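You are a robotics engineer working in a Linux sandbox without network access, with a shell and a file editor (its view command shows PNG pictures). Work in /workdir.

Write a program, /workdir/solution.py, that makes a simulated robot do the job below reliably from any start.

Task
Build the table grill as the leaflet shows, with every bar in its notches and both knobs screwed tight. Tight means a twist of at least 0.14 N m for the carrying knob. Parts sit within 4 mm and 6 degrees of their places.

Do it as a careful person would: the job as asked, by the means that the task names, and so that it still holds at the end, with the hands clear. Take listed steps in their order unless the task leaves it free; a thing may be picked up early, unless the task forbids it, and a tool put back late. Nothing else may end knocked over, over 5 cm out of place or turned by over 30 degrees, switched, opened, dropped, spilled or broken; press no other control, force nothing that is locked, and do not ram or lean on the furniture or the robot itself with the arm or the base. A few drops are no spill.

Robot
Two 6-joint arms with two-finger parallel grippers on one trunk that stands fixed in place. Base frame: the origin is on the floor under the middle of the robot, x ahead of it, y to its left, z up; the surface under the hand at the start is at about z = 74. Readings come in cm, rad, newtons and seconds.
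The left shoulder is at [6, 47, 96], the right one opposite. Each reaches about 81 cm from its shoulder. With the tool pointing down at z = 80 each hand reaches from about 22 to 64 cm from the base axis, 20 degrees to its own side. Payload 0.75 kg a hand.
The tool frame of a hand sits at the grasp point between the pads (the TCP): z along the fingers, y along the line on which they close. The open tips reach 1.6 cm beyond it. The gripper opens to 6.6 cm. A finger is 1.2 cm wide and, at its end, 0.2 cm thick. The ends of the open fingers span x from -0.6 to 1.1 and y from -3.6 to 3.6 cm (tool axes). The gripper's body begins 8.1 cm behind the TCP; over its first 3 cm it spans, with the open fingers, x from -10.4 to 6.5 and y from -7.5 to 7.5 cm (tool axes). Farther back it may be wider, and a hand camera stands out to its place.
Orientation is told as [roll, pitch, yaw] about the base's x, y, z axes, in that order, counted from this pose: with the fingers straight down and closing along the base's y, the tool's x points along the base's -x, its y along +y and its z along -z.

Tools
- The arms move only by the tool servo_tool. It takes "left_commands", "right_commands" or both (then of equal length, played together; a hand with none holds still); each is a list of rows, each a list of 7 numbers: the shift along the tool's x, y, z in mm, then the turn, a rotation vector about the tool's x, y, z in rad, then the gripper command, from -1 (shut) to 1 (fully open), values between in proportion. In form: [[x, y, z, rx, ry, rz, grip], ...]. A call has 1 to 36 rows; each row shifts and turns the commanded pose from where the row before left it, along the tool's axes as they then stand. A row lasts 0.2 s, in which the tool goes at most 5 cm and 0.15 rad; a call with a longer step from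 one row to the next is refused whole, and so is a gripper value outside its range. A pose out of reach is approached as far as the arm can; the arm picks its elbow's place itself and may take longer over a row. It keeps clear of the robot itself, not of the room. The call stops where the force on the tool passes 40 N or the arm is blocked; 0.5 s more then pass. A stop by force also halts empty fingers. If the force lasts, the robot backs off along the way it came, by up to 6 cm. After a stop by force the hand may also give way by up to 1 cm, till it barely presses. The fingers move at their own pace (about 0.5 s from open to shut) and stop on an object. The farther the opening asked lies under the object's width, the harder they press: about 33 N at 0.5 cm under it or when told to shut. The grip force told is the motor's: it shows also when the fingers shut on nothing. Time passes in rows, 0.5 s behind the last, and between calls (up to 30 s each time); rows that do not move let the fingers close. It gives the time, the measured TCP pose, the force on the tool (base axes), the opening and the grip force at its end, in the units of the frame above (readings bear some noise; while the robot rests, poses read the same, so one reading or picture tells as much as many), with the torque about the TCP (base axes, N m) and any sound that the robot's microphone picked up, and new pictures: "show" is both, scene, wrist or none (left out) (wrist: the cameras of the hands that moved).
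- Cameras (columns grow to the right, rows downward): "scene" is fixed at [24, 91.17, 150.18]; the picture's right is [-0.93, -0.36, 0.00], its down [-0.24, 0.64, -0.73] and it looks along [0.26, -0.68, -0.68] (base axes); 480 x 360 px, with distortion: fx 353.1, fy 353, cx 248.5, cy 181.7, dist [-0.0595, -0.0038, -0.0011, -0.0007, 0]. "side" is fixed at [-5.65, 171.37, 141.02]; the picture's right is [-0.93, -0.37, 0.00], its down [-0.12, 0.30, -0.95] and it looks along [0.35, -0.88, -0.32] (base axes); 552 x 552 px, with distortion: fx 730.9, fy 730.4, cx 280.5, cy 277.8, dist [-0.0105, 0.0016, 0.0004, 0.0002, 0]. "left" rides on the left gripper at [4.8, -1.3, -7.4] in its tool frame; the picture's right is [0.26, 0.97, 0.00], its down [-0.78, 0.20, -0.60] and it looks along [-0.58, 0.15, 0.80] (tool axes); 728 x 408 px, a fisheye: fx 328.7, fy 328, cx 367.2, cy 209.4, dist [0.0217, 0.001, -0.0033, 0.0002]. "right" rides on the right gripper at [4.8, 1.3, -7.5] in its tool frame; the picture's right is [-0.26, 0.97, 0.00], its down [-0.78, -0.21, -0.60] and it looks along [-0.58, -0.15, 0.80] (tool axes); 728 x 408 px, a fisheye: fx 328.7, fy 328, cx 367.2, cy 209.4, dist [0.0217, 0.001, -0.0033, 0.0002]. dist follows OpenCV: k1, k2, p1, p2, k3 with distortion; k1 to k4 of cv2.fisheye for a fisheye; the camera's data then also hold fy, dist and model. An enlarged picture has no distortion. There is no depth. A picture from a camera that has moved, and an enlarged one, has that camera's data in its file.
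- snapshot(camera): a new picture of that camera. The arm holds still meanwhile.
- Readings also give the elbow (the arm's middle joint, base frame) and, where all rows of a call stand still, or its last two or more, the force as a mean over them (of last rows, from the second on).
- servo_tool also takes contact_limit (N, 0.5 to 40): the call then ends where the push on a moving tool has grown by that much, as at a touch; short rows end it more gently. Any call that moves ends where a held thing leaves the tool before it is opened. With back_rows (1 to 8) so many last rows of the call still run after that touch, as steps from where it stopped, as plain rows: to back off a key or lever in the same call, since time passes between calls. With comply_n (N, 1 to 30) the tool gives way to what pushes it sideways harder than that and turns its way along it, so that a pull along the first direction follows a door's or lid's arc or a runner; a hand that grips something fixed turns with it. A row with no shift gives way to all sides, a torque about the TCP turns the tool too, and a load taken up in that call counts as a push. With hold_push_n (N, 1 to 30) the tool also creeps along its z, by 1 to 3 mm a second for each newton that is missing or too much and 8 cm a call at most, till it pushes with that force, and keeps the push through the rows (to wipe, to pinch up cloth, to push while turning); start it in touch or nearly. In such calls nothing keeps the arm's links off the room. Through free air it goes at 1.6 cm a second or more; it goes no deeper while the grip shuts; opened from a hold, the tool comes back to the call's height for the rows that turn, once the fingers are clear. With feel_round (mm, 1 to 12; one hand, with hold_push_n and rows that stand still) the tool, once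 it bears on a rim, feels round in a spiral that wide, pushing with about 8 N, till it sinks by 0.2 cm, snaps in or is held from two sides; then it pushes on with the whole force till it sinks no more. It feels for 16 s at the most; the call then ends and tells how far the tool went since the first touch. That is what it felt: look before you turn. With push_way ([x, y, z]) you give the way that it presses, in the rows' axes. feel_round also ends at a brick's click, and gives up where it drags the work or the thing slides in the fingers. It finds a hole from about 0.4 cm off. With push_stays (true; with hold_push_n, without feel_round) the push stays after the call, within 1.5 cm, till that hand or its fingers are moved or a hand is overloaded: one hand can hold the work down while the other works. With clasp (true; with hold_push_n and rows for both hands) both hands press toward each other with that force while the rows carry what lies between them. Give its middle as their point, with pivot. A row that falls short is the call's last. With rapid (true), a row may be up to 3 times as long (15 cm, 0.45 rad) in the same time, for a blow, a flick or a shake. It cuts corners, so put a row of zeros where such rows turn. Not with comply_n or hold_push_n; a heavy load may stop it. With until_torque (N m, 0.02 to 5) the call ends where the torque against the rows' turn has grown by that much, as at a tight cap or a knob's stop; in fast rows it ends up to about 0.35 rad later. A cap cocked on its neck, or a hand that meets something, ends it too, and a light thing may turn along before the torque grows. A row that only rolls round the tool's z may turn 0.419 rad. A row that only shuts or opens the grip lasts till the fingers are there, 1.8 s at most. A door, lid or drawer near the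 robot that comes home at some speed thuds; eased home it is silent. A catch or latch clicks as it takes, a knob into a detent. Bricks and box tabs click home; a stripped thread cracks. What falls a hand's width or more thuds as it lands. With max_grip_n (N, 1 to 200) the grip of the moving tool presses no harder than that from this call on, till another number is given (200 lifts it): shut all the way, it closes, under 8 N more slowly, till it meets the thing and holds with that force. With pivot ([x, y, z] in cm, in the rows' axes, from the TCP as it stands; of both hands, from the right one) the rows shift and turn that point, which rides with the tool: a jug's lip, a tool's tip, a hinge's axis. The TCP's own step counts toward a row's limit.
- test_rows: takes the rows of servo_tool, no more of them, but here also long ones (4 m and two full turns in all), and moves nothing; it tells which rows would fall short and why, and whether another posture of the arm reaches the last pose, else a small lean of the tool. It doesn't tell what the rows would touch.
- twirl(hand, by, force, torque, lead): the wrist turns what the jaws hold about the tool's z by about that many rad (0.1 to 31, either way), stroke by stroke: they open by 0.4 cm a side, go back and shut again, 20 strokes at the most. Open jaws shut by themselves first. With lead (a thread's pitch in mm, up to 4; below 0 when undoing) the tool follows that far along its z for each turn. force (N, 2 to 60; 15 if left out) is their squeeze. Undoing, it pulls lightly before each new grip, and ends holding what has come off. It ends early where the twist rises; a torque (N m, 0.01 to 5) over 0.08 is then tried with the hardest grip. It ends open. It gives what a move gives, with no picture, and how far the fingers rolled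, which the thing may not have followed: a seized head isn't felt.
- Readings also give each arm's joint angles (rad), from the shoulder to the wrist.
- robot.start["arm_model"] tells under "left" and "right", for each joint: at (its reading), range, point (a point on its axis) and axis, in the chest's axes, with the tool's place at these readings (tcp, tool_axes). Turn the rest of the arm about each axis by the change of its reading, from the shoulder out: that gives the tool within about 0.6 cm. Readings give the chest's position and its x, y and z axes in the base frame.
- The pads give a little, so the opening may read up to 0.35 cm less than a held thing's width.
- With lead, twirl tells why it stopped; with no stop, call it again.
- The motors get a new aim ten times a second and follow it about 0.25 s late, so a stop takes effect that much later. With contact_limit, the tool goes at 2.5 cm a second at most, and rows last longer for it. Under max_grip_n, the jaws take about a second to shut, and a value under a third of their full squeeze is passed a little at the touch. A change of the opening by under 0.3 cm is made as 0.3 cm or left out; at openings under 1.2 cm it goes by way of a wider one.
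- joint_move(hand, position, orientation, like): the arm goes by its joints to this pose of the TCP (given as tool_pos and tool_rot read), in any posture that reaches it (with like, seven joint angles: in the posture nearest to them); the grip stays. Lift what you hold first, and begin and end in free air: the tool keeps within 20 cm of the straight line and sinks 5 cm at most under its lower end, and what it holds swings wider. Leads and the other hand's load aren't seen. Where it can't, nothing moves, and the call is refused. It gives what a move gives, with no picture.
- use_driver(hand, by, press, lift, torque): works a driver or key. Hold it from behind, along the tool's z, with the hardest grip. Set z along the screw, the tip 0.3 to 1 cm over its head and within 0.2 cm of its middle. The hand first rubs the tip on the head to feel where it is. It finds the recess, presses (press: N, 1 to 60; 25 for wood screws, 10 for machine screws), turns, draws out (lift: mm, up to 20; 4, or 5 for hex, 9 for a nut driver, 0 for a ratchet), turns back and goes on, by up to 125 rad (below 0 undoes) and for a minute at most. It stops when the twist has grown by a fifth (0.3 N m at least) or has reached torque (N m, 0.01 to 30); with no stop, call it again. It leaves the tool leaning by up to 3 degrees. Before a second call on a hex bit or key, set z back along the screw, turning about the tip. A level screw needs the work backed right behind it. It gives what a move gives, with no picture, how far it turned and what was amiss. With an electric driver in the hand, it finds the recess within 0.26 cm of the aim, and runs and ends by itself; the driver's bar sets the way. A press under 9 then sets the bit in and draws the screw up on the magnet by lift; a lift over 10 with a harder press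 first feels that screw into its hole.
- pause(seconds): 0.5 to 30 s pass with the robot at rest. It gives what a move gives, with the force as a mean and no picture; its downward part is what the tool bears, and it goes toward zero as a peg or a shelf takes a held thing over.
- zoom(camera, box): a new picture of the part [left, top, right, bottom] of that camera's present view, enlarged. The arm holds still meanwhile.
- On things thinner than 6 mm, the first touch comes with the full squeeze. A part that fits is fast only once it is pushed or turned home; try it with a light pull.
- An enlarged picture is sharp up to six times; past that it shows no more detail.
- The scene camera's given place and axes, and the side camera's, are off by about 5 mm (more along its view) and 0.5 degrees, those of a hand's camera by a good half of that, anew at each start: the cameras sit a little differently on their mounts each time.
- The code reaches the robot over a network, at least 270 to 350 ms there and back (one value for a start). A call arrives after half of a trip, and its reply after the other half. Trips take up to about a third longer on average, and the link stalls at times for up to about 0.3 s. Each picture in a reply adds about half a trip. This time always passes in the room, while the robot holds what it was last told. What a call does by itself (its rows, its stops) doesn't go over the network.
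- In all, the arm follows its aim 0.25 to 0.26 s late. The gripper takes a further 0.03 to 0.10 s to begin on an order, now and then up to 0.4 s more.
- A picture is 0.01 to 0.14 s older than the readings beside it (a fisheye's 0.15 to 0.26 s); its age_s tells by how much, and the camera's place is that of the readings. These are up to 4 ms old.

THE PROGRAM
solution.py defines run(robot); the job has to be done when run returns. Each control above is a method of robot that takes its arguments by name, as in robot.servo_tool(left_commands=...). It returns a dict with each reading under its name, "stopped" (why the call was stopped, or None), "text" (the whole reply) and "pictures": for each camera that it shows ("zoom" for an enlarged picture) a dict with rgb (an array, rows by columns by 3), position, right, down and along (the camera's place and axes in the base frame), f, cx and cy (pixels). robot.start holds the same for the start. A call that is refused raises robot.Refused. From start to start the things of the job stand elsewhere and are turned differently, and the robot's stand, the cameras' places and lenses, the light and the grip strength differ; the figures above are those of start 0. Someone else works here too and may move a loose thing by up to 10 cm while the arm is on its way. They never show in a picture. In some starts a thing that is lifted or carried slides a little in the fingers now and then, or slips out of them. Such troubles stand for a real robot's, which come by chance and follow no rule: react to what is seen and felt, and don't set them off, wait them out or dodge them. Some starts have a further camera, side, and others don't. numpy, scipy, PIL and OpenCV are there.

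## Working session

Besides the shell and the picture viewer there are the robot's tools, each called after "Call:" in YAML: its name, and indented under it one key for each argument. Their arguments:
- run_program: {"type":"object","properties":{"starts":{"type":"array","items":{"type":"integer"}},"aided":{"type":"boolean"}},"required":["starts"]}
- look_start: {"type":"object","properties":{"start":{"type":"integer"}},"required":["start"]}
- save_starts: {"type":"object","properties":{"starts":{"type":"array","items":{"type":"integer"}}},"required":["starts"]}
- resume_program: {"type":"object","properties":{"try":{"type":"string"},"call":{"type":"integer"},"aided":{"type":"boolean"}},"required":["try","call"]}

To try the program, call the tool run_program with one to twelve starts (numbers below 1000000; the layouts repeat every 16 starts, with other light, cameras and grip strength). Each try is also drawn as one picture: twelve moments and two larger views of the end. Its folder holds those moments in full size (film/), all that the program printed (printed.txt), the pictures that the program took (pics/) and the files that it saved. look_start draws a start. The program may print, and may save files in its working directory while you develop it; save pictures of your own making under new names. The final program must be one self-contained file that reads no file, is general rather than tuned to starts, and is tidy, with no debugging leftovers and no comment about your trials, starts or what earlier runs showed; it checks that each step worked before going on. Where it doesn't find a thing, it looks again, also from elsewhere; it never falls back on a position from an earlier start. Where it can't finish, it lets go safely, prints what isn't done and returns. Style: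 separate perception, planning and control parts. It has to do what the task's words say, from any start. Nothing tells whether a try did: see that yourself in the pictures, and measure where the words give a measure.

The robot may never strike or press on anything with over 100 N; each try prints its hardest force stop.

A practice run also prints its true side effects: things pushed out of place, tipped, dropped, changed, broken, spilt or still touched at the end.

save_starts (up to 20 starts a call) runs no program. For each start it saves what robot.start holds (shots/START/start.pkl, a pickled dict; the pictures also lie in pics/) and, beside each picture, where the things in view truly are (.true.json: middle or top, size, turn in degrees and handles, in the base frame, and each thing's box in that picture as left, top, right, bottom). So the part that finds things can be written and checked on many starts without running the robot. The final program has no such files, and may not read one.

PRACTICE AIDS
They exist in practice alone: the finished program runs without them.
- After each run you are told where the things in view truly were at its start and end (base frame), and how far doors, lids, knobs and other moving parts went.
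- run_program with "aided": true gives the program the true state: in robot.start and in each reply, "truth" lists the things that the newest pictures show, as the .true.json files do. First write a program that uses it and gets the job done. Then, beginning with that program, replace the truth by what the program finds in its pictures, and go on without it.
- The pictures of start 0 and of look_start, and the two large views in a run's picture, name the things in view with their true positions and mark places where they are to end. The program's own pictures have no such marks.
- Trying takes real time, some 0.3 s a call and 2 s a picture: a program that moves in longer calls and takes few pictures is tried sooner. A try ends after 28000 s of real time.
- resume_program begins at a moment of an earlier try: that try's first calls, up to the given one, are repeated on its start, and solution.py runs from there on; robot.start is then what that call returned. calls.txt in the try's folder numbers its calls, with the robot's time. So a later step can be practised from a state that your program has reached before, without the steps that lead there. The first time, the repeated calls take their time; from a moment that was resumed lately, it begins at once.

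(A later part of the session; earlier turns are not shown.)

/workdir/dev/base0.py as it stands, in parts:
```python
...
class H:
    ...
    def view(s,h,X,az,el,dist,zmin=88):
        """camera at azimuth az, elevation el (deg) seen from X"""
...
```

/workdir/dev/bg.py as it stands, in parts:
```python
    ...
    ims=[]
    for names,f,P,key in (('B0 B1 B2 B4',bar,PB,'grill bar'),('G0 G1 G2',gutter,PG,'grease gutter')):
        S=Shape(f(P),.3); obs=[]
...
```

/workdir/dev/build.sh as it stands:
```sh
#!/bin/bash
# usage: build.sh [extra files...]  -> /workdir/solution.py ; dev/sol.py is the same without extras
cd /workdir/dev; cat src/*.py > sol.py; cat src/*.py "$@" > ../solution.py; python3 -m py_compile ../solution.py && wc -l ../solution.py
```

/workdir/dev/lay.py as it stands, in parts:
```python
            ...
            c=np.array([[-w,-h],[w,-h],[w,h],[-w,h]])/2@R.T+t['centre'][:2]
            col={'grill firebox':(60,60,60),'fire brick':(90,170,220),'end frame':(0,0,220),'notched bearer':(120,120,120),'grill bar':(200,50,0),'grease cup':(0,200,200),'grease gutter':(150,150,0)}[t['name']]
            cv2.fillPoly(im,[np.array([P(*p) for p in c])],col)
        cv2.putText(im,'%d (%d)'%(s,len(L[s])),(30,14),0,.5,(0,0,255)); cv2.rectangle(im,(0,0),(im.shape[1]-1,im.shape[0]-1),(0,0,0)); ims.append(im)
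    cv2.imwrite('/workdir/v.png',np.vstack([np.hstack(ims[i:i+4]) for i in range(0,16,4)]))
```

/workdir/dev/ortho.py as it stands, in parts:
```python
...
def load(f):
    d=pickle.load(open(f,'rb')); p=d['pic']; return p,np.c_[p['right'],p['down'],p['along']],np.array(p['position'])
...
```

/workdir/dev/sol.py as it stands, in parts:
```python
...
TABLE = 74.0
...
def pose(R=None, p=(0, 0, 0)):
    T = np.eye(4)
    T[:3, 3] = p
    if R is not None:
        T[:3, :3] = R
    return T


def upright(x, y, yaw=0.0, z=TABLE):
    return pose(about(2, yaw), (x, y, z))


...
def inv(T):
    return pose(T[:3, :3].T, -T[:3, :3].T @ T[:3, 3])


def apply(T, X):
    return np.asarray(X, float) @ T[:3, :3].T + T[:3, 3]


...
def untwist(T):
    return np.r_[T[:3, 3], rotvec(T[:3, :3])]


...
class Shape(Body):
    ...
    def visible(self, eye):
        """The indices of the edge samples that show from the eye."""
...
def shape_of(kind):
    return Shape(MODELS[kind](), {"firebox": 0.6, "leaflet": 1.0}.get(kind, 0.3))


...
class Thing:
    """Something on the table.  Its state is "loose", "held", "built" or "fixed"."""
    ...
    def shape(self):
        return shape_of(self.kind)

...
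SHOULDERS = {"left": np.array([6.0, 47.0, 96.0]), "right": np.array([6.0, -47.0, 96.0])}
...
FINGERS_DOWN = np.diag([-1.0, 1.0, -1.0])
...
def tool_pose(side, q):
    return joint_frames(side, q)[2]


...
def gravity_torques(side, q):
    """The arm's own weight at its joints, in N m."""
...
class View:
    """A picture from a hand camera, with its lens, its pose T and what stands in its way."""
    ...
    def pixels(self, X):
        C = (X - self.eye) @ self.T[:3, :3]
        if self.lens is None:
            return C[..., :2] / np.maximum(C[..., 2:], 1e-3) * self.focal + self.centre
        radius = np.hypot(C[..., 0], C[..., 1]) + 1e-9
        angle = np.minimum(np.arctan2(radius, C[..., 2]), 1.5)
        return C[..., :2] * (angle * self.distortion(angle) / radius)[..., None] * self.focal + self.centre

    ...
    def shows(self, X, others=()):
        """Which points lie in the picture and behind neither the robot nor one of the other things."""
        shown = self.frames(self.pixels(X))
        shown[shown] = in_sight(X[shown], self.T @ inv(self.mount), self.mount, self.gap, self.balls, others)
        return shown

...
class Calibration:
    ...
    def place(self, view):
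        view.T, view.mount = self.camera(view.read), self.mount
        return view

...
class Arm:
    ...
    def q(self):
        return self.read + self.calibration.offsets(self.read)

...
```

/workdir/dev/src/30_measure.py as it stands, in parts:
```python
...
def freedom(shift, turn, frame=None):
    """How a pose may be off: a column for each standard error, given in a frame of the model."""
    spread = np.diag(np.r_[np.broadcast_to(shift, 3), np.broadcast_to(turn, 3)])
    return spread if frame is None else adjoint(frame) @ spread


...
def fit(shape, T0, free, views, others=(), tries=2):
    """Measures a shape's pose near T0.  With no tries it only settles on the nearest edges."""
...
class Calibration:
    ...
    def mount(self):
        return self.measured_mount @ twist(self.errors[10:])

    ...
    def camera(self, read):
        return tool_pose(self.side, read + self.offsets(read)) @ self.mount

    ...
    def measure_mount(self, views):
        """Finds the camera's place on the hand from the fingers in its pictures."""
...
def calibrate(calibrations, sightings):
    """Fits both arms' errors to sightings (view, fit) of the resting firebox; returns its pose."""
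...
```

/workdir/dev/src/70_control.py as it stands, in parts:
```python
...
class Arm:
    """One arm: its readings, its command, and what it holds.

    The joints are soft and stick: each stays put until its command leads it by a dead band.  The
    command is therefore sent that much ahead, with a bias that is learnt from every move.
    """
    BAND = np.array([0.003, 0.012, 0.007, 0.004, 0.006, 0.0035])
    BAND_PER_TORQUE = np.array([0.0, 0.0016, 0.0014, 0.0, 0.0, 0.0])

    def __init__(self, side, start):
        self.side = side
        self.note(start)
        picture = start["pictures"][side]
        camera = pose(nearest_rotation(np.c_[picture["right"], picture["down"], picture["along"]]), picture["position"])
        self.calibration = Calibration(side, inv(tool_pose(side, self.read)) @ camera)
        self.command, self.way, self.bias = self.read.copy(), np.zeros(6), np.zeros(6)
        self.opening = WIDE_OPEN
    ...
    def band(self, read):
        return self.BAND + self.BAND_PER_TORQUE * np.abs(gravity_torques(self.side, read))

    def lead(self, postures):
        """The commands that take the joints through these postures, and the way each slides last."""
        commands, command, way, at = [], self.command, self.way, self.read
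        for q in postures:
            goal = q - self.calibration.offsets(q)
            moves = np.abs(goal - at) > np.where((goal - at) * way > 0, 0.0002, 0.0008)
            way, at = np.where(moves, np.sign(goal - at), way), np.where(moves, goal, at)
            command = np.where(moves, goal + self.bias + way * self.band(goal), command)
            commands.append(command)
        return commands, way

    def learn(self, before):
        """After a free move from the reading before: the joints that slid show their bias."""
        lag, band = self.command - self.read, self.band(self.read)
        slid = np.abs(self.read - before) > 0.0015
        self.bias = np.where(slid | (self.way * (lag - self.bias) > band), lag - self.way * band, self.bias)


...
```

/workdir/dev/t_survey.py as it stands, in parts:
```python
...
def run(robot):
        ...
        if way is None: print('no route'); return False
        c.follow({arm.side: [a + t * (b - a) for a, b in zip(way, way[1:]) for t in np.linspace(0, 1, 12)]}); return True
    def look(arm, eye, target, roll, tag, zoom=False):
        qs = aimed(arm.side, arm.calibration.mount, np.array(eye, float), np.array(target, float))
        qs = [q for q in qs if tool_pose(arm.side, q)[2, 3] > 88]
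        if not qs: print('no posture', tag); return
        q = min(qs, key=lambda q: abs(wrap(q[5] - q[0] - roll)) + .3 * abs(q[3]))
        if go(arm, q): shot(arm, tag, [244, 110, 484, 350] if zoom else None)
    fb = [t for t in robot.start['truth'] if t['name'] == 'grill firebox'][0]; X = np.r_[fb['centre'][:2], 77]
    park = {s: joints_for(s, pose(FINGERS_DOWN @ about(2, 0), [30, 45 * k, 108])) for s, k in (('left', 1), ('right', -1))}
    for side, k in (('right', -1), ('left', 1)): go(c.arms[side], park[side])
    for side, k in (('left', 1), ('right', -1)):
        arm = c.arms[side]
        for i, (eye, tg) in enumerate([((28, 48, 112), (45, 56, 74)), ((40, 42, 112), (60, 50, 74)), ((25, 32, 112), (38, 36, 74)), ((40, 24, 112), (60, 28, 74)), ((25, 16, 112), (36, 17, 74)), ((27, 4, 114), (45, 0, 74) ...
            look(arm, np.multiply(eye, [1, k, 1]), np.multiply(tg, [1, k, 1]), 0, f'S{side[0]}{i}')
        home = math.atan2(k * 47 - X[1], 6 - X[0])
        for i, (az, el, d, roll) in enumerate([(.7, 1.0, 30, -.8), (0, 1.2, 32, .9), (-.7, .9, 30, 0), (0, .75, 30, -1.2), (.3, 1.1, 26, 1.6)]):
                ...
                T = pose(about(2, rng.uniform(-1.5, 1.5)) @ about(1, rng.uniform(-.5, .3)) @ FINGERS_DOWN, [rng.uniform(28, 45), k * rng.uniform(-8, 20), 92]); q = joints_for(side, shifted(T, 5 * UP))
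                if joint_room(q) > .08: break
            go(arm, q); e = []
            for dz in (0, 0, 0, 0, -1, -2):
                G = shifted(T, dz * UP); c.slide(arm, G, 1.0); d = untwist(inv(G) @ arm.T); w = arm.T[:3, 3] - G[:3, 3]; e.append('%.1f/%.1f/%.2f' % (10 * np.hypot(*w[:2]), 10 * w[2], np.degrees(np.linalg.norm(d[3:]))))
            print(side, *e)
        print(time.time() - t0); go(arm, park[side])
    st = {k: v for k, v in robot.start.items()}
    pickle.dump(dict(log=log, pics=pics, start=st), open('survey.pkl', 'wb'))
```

```bash
cd /workdir/dev && export OMP_NUM_THREADS=1 && cat > a4.py <<'E'
import pickle,numpy as np,cv2,glob
from sol import *
np.set_printoptions(precision=1,suppress=True,linewidth=200)
L=pickle.load(open('../runs/008_start3/log.pkl','rb'))
E=[]
for l in L:
    side=l['a']; s={'left':-1,'right':1}[side]; q=np.array(l['q']); q=np.array([s*q[0],q[1],q[3],s*q[4],q[5],s*q[6]])
    T=pose(Rotation.from_euler('xyz',l['rot']).as_matrix()@FINGERS_DOWN,l['pos'])
    d=untwist(inv(tool_pose(side,q))@T); E.append(np.r_[10*d[:3],1000*d[3:]])
    qc=np.array(l['qc']); qc=np.array([s*qc[0],qc[1],qc[3],s*qc[4],qc[5],s*qc[6]])
    if len(E)<50: print(side[0],l['tag'],E[-1],'lag',1000*(qc-q))
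E=np.array(E); print(E.mean(0),E.std(0))
E
python3 a4.py; grep -n "qc" ../runs/008_start3/solution.py | head -20
```

```text
l ('go', 0) [-0.1  0.4 -0.7 -0.1 -2.7  0.1] lag [  0.8 -17.8   6.7   9.   -3.2  -6.2]
l ('osc', 0, 0.03) [ 0.3  0.5 -0.1 -1.  -0.9 -1.9] lag [ -5.2  16.2 -12.3   5.    6.8 -14.2]
l ('osc', 0, -0.03) [-0.1  0.2 -0.4 -1.5 -1.5 -1.1] lag [  0.8 -15.8   3.7  13.   -4.2  -1.2]
l ('osc', 0, 0.03) [ 0.3  0.1  0.1 -0.4 -0.8 -2. ] lag [ -7.2  18.2 -12.3   8.    6.8 -12.2]
l ('osc', 0, 0.015) [ 0.2  0.3 -0.4  0.6 -0.7 -1.1] lag [-0.2  1.2  4.7 13.  -8.2  0.8]
l ('osc', 0, 0) [ 0.5  0.1 -0.4  1.1  0.3 -0.6] lag [ -1.2 -13.8   1.7  10.    1.8  -5.2]
l ('osc', 0, -0.015) [ 0.2  0.9 -0.2 -1.3 -0.5 -1.1] lag [  1.8 -14.8   2.7  12.    0.8   1.8]
l ('osc', 0, -0.03) [ 0.3 -0.  -0.5 -0.2 -0.4 -0.8] lag [ -1.2 -15.8   3.7  14.   -0.2  -3.2]
l ('dith', 0) [ 0.6 -0.1 -0.1 -0.1 -1.1  0. ] lag [-3.2  3.2 -1.3  9.   1.8 -8.2]
l ('go', 1) [ 0.6 -0.3 -0.9  1.8  0.3 -0. ] lag [ -4.2  15.1 -12.4   6.   -0.8  -6.5]
l ('osc', 1, 0.03) [-0.7  0.5 -1.1  1.4 -1.9 -2.7] lag [-0.2 13.1 -7.4 -3.  -0.8 -6.5]
l ('osc', 1, -0.03) [ 0.   0.7 -0.3 -0.7 -0.5 -0.6] lag [  3.8 -30.9   8.6   1.   -5.8   1.5]
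l ('osc', 1, 0.03) [ 0.2  0.3 -0.3  0.6 -1.5 -2.5] lag [ -4.2  15.1 -12.4   0.    8.2  -6.5]
l ('osc', 1, 0.015) [ 0.2  0.7 -1.1  0.  -1.  -2.3] lag [ 1.8 -1.9  4.6  6.  -6.8  3.5]
l ('osc', 1, 0) [ 0.1  0.2 -1.2  0.9 -0.9  0.9] lag [  2.8 -16.9  10.6   2.  -10.8   2.5]
l ('osc', 1, -0.015) [-0.3  0.7 -0.5 -0.4 -1.5 -1.6] lag [  2.8 -31.9   6.6   5.   -4.8   1.5]
l ('osc', 1, -0.03) [ 0.2  0.2 -0.2  0.7 -0.7 -0.8] lag [  3.8 -34.9  12.6   6.  -11.8  -0.5]
l ('dith', 1) [-0.5  0.2 -1.1  0.9 -1.2 -1.9] lag [ 1.8 -4.9 -0.4 -1.  -3.8 -0.5]
l ('go', 2) [-0.1  0.2 -0.4 -0.8 -0.5  0.1] lag [  5.2 -25.5   8.9   0.6 -10.9  -1.1]
l ('osc', 2, 0.03) [-0.5  0.5 -0.5 -1.2 -0.5 -3. ] lag [  1.2   6.5 -11.1  -6.4   1.1   3.9]
l ('osc', 2, -0.03) [ 0.3 -0.4 -1.1  2.5 -1.  -1.2] lag [  3.2 -22.5   1.9   4.6  -4.9   7.9]
l ('osc', 2, 0.03) [-0.2  0.8 -0.2 -2.1 -0.5  0.1] lag [ 1.2 13.5 -4.1 -8.4 -3.9  1.9]
l ('osc', 2, 0.015) [ 0.3  0.2 -0.8  0.4 -1.3  0.5] lag [ 5.2 -3.5  5.9 -5.4 -4.9  9.9]
l ('osc', 2, 0) [-0.2  0.7 -0.4 -0.4 -0.4  0.4] lag [  5.2 -18.5   8.9   7.6  -9.9   3.9]
l ('osc', 2, -0.015) [ 0.1  0.3 -0.5  0.4 -0.9 -1. ] lag [  4.2 -24.5   7.9   3.6 -11.9   4.9]
l ('osc', 2, -0.03) [-0.6  0.6 -0.4 -0.4 -0.3 -0.8] lag [  7.2 -25.5   6.9  -2.4  -6.9   9.9]
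l ('dith', 2) [ 0.2  0.4 -0.8 -0.1 -0.6 -1. ] lag [  3.2   0.5  -0.1 -10.4  -2.9  10.9]
l ('park',) [ 0.1  0.4  0.1  0.3 -0.3 -0.9] lag [-6.  -1.8 -0.5 10.   8.8 -2. ]
r ('go', 0) [ 0.2 -0.7 -0.6 -1.9 -2.5  2. ] lag [ -5.8 -17.8   6.7   0.   -2.2  -5.8]
r ('osc', 0, 0.03) [ 0.5 -0.4 -0.1  0.3 -0.2  2.7] lag [  3.2  12.2 -10.3   4.    6.8   3.2]
r ('osc', 0, -0.03) [ 0.2 -0.5 -0.4 -0.6 -2.9  1.7] lag [ -5.8 -19.8   7.7  -6.   -7.2  -3.8]
r ('osc', 0, 0.03) [ 0.3 -0.5 -0.2  1.5  0.1  1.4] lag [  3.2  11.2 -10.3   0.    5.8   3.2]
r ('osc', 0, 0.015) [ 0.1  0.  -0.8 -0.5 -1.9 -0.4] lag [-2.8 -5.8  5.7 -8.  -4.2  2.2]
r ('osc', 0, 0) [ 0.3  0.  -0.3 -1.9 -1.4  2.3] lag [ -3.8 -18.8   8.7  -5.   -7.2  -3.8]
r ('osc', 0, -0.015) [ 0.2 -0.3 -0.3  0.7 -1.1 -0.2] lag [ -2.8 -18.8   6.7 -10.   -3.2   2.2]
r ('osc', 0, -0.03) [ 0.5 -0.6 -0.1  0.2  0.1  2.2] lag [ -2.8 -19.8  10.7  -7.   -6.2  -3.8]
r ('dith', 0) [-0.3  0.3 -0.7 -1.8 -2.2 -1. ] lag [ 1.2 -1.8 -0.3 -3.  -2.2  1.2]
r ('go', 1) [-0.4 -0.3 -1.3 -0.8 -1.9  1.1] lag [  0.2   2.1  -0.4   1.  -10.8  -0.5]
r ('osc', 1, 0.03) [-0.2 -0.4 -0.  -0.7 -0.4  1.3] lag [ -0.8   8.1 -10.4  10.    3.2  -2.5]
r ('osc', 1, -0.03) [-0.  -0.4 -0.8 -0.2  0.1  1. ] lag [ -3.8 -34.9  10.6  -1.   -9.8  -1.5]
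r ('osc', 1, 0.03) [ 0.2 -0.5 -0.4  1.7 -0.6 -0.4] lag [  2.2  10.1 -14.4   5.    5.2   4.5]
r ('osc', 1, 0.015) [ 0.3 -0.5  0.1  1.9  0.2  1. ] lag [-5.8 -4.9  4.6  1.  -2.8 -8.5]
r ('osc', 1, 0) [ 0.7 -0.1 -0.2  0.2  0.3  0.2] lag [ -4.8 -19.9   8.6   1.   -5.8  -4.5]
r ('osc', 1, -0.015) [ 0.2 -0.1 -0.6 -0.9 -1.4  1.5] lag [ -3.8 -34.9   6.6  -1.   -3.8  -7.5]
r ('osc', 1, -0.03) [ 0.2 -0.3 -0.7  0.6 -1.2  1.8] lag [ -3.8 -34.9   7.6  -4.   -2.8  -2.5]
r ('dith', 1) [-0.  -0.6 -0.   0.9 -0.3  1.7] lag [-2.8 -9.9  3.6  3.  -7.8 -0.5]
r ('go', 2) [ 0.9  0.1  0.1 -1.4  2.6  1.9] lag [ -2.9 -31.4  10.7   8.2  -3.7  -5.1]
r ('osc', 2, 0.03) [ 0.9 -0.1  0.2 -0.8  0.6 -0.5] lag [  3.1  -1.4 -10.3   4.2   7.3   3.9]
r ('osc', 2, -0.03) [ 0.1 -0.1 -0.8  0.1 -1.2 -0.5] lag [ -4.9 -32.4  10.7  -4.8  -7.7  -7.1]
[ 0.2  0.  -0.4  0.  -0.7  0.1] [0.3 0.4 0.4 1.  1.  1.5]
83:        L=h.last; log.append(dict(a=a,tag=tag,qc=qs[-1],q=L[a+'_joint angles'],pos=L[a+'_tool_pos'],rot=L[a+'_tool_rot'],F=L[a+'_force'],M=L[a+'_ft_torque'],text=L['text']))
```

```bash
cd /workdir/dev && export OMP_NUM_THREADS=1 && python3 - <<'E'
s=open('src/70_control.py').read()
s=s.replace("""    BAND = np.array([0.003, 0.012, 0.007, 0.004, 0.006, 0.0035])
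    BAND_PER_TORQUE = np.array([0.0, 0.0016, 0.0014, 0.0, 0.0, 0.0])
""","""    BAND = np.array([0.0018, 0.0048, 0.0022, 0.002, 0.0026, 0.0016])
    BAND_PER_TORQUE = np.array([0.0, 0.0019, 0.0012, 0.0, 0.0, 0.0])
    SAG_PER_TORQUE = np.array([0.0, -0.0012, -0.0006, 0.0, 0.0, 0.0])
""")
s=s.replace("""    def lead(self, postures):""","""    def rest(self, read):
        \"\"\"The command that would hold the joints at a reading if they had no friction.\"\"\"
        return read + self.bias + self.SAG_PER_TORQUE * gravity_torques(self.side, read)

    def lead(self, postures):""")
s=s.replace("goal + self.bias + way * self.band(goal)","self.rest(goal) + way * self.band(goal)")
s=s.replace("""        lag, band = self.command - self.read, self.band(self.read)
        slid = np.abs(self.read - before) > 0.0015
        self.bias = np.where(slid | (self.way * (lag - self.bias) > band), lag - self.way * band, self.bias)
""","""        surplus = self.command - self.rest(self.read) - self.way * self.band(self.read)
        slid = np.abs(self.read - before) > 0.003
        self.bias += 0.55 * surplus * (slid | (self.way * surplus > 0))
""")
open('src/70_control.py','w').write(s)
E
./build.sh t_survey.py; cat > lib.py <<'E'
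import pickle,numpy as np,cv2,time,glob,os,sys
from sol import *
np.set_printoptions(precision=2,suppress=True,linewidth=200)
def load(run,name='survey.pkl'):
    D=pickle.load(open(f'/workdir/runs/{run}/{name}','rb')); st=D['start']
    cal={s:Arm(s,st).calibration for s in SHOULDERS}; V={}
    for p in D['pics']:
        c=dict(p['pic']); c['rgb']=cv2.imdecode(c['rgb'],1)
        V[p['tag']]=cal[p['side']].place(View(c,p['side'],p['read'],p['gap'],p['balls']))
    return D,cal,V
NAMES={'grill firebox':'firebox','fire brick':'brick','end frame':'frame','notched bearer':'bearer','grill bar':'bar','grease cup':'cup','grease gutter':'gutter'}
def truth_things(truth):
    out=[]
    for t in truth:
        k=NAMES[t['name']]; yaw=np.radians(t['yaw'])
        if k!='firebox' and t['size'][1]>t['size'][0]+.5: yaw+=np.pi/2
        T=upright(*t['centre'][:2],yaw,t['centre'][2]-t['size'][2]/2 if k in('frame','bearer') else TABLE)
        if k=='firebox': T=T@pose(None,(0,1.26,0))
        out.append(Thing(k,T))
    return out
def layout(s): return truth_things(pickle.load(open('/workdir/dev/layouts.pkl','rb'))[s%16])
def draw(view,things,k=1,gamma=.75,crop=None,tag='',occl=True):
    im=(255*(view.rgb[:,:,::-1]/255.)**gamma).astype('u1'); im=cv2.resize(im,None,fx=k,fy=k,interpolation=cv2.INTER_CUBIC); P=[]
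    for i,t in enumerate(things):
        idx=t.shape.visible(apply(inv(t.T),view.eye)); X=apply(t.T,t.shape.points[idx])
        X=X[view.shows(X,[o for o in things if o is not t] if occl else [])]
        px=(view.pixels(X)+.5)*k-.5; P.append(px)
        for p in px: cv2.circle(im,(int(p[0]*16),int(p[1]*16)),10,[(0,0,255),(0,255,255),(255,0,255),(255,255,0)][i%4],-1,cv2.LINE_AA,4)
    if crop is not None and len(P[crop]):
        lo=np.maximum(P[crop].min(0)-30,0).astype(int); hi=(P[crop].max(0)+30).astype(int); im=im[lo[1]:hi[1],lo[0]:hi[0]].copy()
    cv2.putText(im,tag,(4,16),0,.55,(0,255,255),1); return im
def sheet(ims,cols=2,w=None,out='/workdir/v.png'):
    if w: ims=[cv2.resize(i,None,fx=w/max(i.shape[:2]),fy=w/max(i.shape[:2]),interpolation=cv2.INTER_AREA) for i in ims]
    H=max(i.shape[0] for i in ims); W=max(i.shape[1] for i in ims)
    ims=[np.pad(i,((0,H-i.shape[0]),(0,W-i.shape[1]),(0,0))) for i in ims]
    while len(ims)%cols: ims.append(np.zeros_like(ims[0]))
    cv2.imwrite(out,np.vstack([np.hstack(ims[i:i+cols]) for i in range(0,len(ims),cols)]))
def off(A,B): d=untwist(inv(A)@B); return np.r_[10*d[:3],np.degrees(d[3:])]
E
cat > b1.py <<'E'
from lib import *
D,cal,V=load('010_start3'); L=layout(3)
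sheet([draw(V[k],L,tag=k) for k in V if k[0]=='S'],3,600)
E
python3 b1.py
```

```text
1067 ../solution.py
```

View /workdir/v.png

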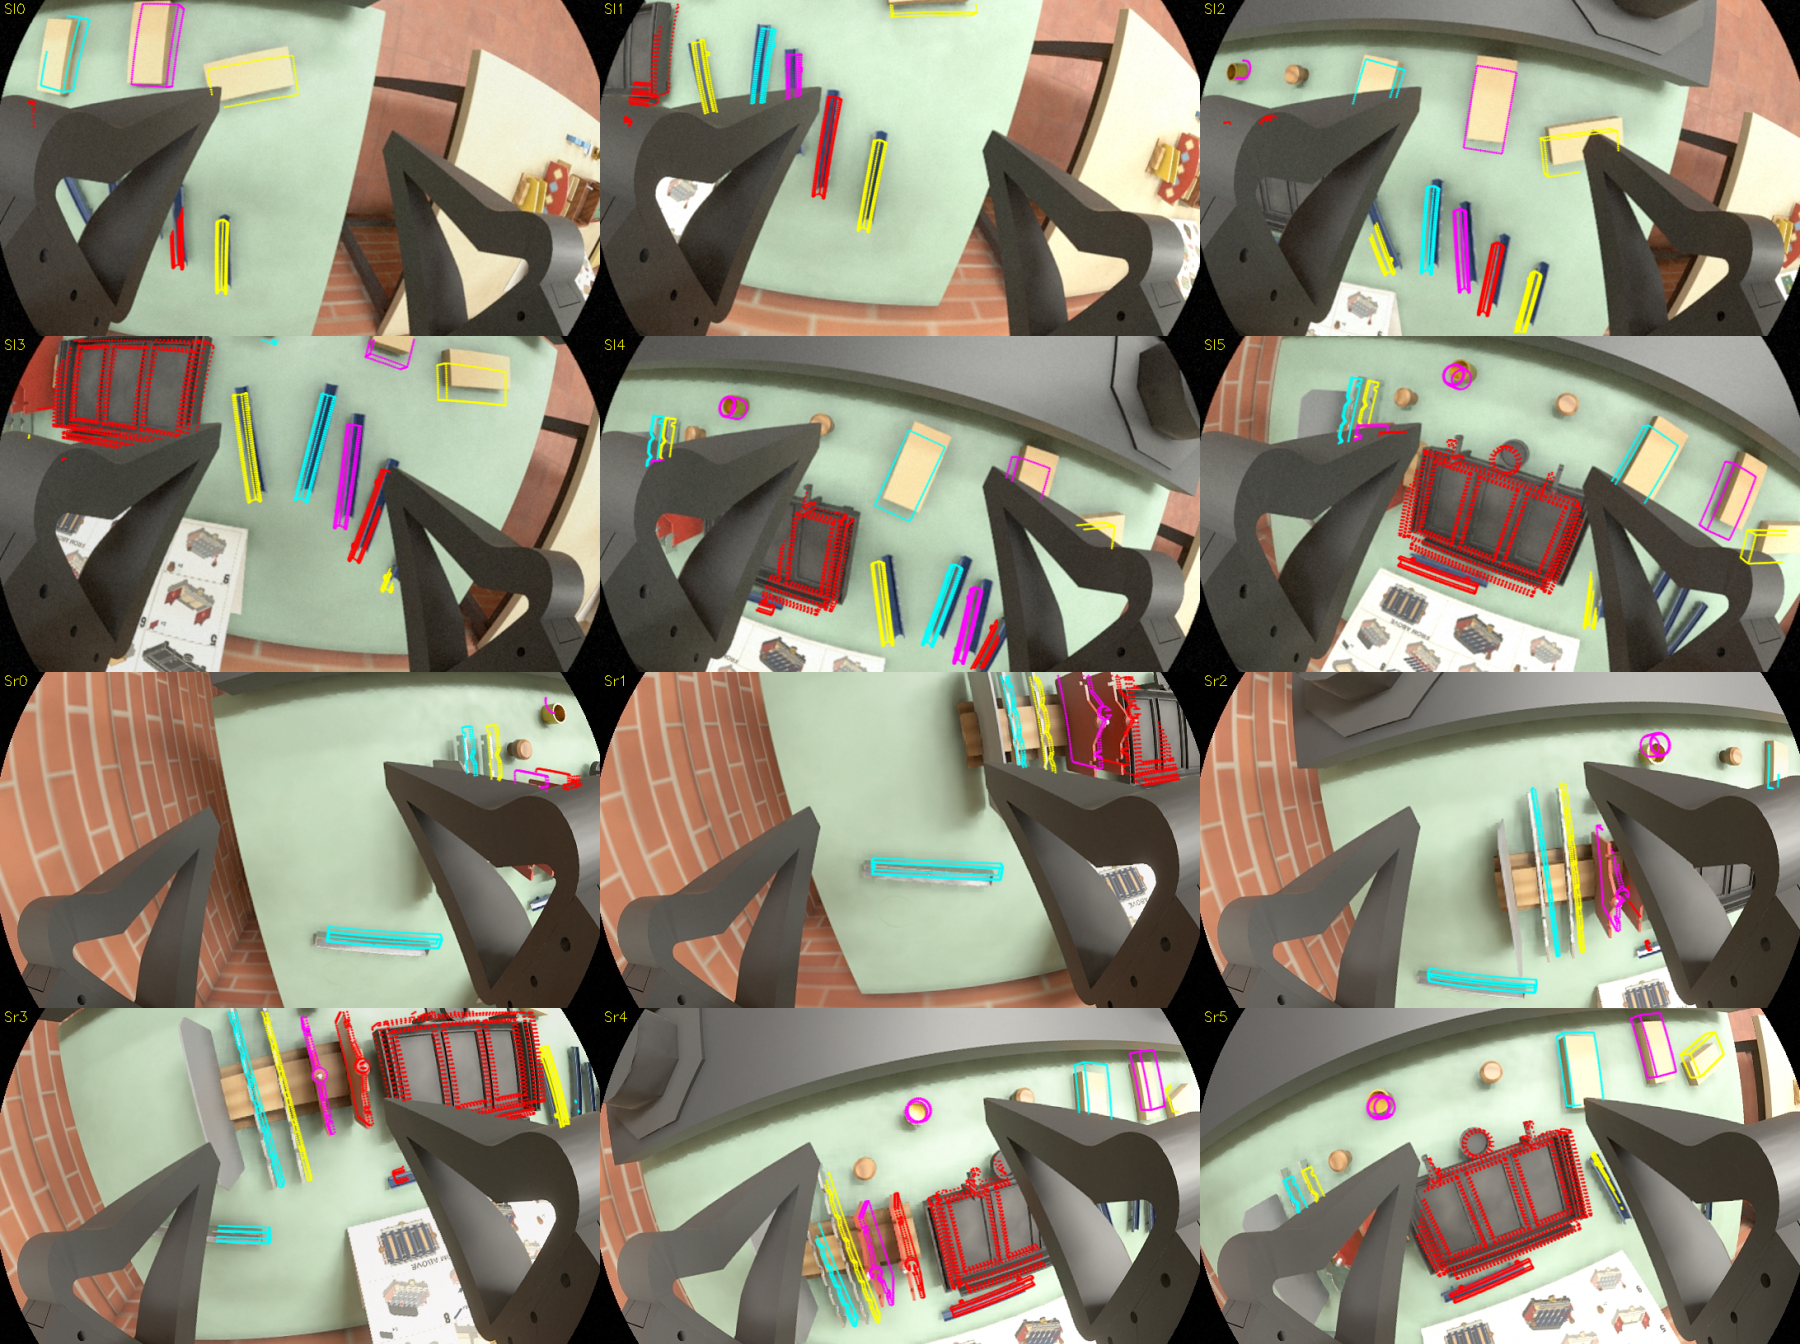

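```bash
cd /workdir/dev && export OMP_NUM_THREADS=1 && cat > b2.py <<'E'
from lib import *
for run in sys.argv[1:]:
    s=int(run.split('start')[1]); D,cal,V=load(run); L=layout(s); fb=[t for t in L if t.kind=='firebox'][0]
    t0=time.time()
    for side in cal:
        m0=cal[side].mount.copy()
        cal[side].measure_mount([v for k,v in V.items() if v.side==side and k[0]=='S'][:4]); print(side,'mount',off(m0,cal[side].mount),time.time()-t0)
    S=[]
    for k,v in V.items():
        cal[v.side].place(v)
        if k[0]=='C' or k[2]=='5':
            t0=time.time()
            f=fit(shape_of('firebox'),fb.T,np.c_[freedom(.8,.03),freedom(.2,.02,inv(fb.T)@v.T)][:,:],[v],tries=3)
            print(k,'share %.2f n %d'%(f.share,f.count),off(fb.T,f.T),'%.1fs'%(time.time()-t0)); S.append((v,f))
    t0=time.time(); T=calibrate(cal,S); print('cal',off(fb.T,T),time.time()-t0)
    for side in cal: print(side,np.degrees(cal[side].errors[:6]),cal[side].errors[6:10]*1000,cal[side].errors[10:13]*10,np.degrees(cal[side].errors[13:]))
    for v,f in S:
        Z=inv(v.T)@f.T; print(v.side[0],off(T,cal[v.side].camera(v.read)@Z))
    for v in V.values(): cal[v.side].place(v)
    fb.T=T
    sheet([draw(V[k],L,tag=k) for k in V if k[0]=='S'],3,600)
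E
python3 b2.py 010_start4 010_start3
```

```text
left mount [ 1.34  0.98  2.31 -0.07  0.14  0.05] 0.24056172370910645
right mount [-3.9  -0.58  2.35  0.03  0.02  0.21] 0.47161126136779785
Sl5 share 0.57 n 700 [-2.33 -9.34 -3.32 -1.86 -0.33  1.  ] 0.6s
Cl0 share 0.61 n 700 [-2.23 -3.78 -2.35 -2.4  -1.08  1.52] 0.2s
Cl1 share 0.62 n 700 [ 1.33 -5.62  5.53 -1.29 -1.06  0.91] 0.2s
Cl2 share 0.62 n 700 [ 1.3   3.54 12.9  -1.26 -1.96  1.24] 0.2s
Cl3 share 0.59 n 700 [ 0.05 -1.55  3.17 -2.06 -1.41  1.56] 0.2s
Cl4 share 0.58 n 700 [-7.14 -0.09 -4.33 -1.69 -1.07  2.36] 0.2s
Sr5 share 0.56 n 700 [11.02 -8.46 -5.23 -0.99 -1.17 -0.64] 0.2s
Cr0 share 0.61 n 700 [ 2.45 -7.51 -4.04 -2.28  0.3  -0.57] 0.2s
Cr1 share 0.60 n 700 [ 4.64  0.07 -1.87 -0.44  0.   -1.28] 0.2s
Cr2 share 0.59 n 700 [ 4.12 -4.04  1.87 -1.44 -0.37  0.4 ] 0.2s
Cr3 share 0.63 n 700 [ 3.29 -3.57 -1.82 -1.77  0.42 -0.67] 0.2s
Cr4 share 0.62 n 700 [ 6.28  0.43 -1.1  -0.22 -0.06 -1.45] 0.2s
cal [-1.26  1.79  0.    0.    0.    0.43] 0.2435903549194336
left [-0.61  0.03 -0.02  1.98 -0.79  0.47] [0.24 0.5  0.56 0.05] [-0.08 -0.02  0.12] [0.01 0.01 0.02]
right [ 0.44  0.42  0.03 -0.74 -1.08 -1.08] [-0.71 -0.41  0.29 -0.53] [-0.05  0.01  0.21] [-0.03  0.14  0.11]
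l [-0.33  1.09  0.53  0.17  0.21  0.01]
l [ 0.55  0.    0.18 -0.21 -0.12 -0.16]
l [-0.32 -0.15 -0.22  0.5   0.19  0.18]
l [ 0.12  0.13  0.33  0.01 -0.1   0.04]
l [ 0.17 -0.37 -0.82 -0.2  -0.18 -0.06]
l [ 0.13 -0.39 -0.06 -0.09 -0.03 -0.11]
r [ 0.69  0.18 -0.39  0.55 -0.46 -0.23]
r [-0.28 -0.46  0.4  -0.27  0.04 -0.06]
r [ 0.02  0.19 -0.6   0.07 -0.23  0.06]
r [ 0.76  0.35  0.36  0.07 -0.28  0.03]
r [-0.08 -0.13  0.3  -0.1   0.27  0.08]
r [ 0.28 -0.08  0.06  0.12 -0.21 -0.01]
left mount [-0.2   3.8   0.89 -0.03  0.07 -0.15] 0.24518084526062012
right mount [ 0.76  0.49  3.13 -0.06  0.15  0.37] 0.5038361549377441
Sl5 share 0.52 n 700 [-13.39  -9.58  -3.8   -1.68   0.88   1.86] 0.2s
Cl0 share 0.54 n 700 [-8.8  -9.32 -6.67 -3.19  0.36  2.43] 0.2s
Cl1 share 0.59 n 700 [-11.68  -3.28  -1.06  -1.22   0.87   2.29] 0.2s
Cl2 share 0.60 n 700 [-1.12 -3.35  8.2  -2.61 -0.74  0.97] 0.2s
Cl3 share 0.58 n 700 [-8.45 -1.52 -4.11 -2.91  0.28  2.81] 0.2s
Cl4 share 0.64 n 700 [-9.91  2.65 -0.35 -0.68 -0.01  3.56] 0.2s
Sr5 share 0.63 n 700 [ 6.2  -1.38 -2.28  0.1  -0.66 -2.58] 0.2s
Cr0 share 0.61 n 700 [ 4.31 -3.63 -1.01 -0.4   0.26 -2.14] 0.2s
Cr1 share 0.66 n 700 [ 5.3   7.68 -1.02  1.68 -0.72 -2.43] 0.2s
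Cr2 share 0.65 n 700 [ 8.26 -9.13 -9.63 -2.08 -2.24 -0.62] 0.2s
Cr3 share 0.63 n 700 [ 7.23  5.33 -1.59  0.43 -0.69 -2.38] 0.2s
Cr4 share 0.69 n 700 [-5.34  6.17  3.43  2.55  1.27 -1.2 ] 0.2s
cal [ 3.24 -2.02  0.    0.    0.   -0.18] 0.23270821571350098
left [-1.18 -0.1   0.17  1.26 -1.68  2.01] [ 0.16  0.16  1.59 -3.02] [-0.28 -0.06  0.02] [ 0.04 -0.01  0.05]
right [-0.6   0.05  0.2   0.6   1.28 -2.81] [-0.25 -1.26  0.46  1.78] [ 0.03 -0.06  0.09] [-0.06  0.15  0.09]
l [ 0.38  0.73 -0.59  0.65 -0.09 -0.25]
l [-0.31 -0.32  0.32 -0.    0.06  0.09]
l [ 0.24  0.35 -1.29  0.58 -0.25  0.2 ]
l [ 0.02  0.1   0.29  0.15 -0.09 -0.03]
l [-0.14 -0.22 -0.36 -0.28 -0.07 -0.08]
l [ 0.42  0.17  0.1   0.04 -0.11 -0.  ]
r [-0.28 -0.17 -1.25 -0.09 -0.17  0.09]
r [-0.03  0.08  0.16  0.14  0.09  0.01]
r [ 0.37  0.15  0.5   0.04  0.12 -0.07]
r [-0.05 -0.03  0.1  -0.21  0.02  0.07]
r [ 0.32  0.29  0.06  0.04 -0.06 -0.03]
r [-0.2  -0.05 -0.16  0.16 -0.07 -0.  ]
```

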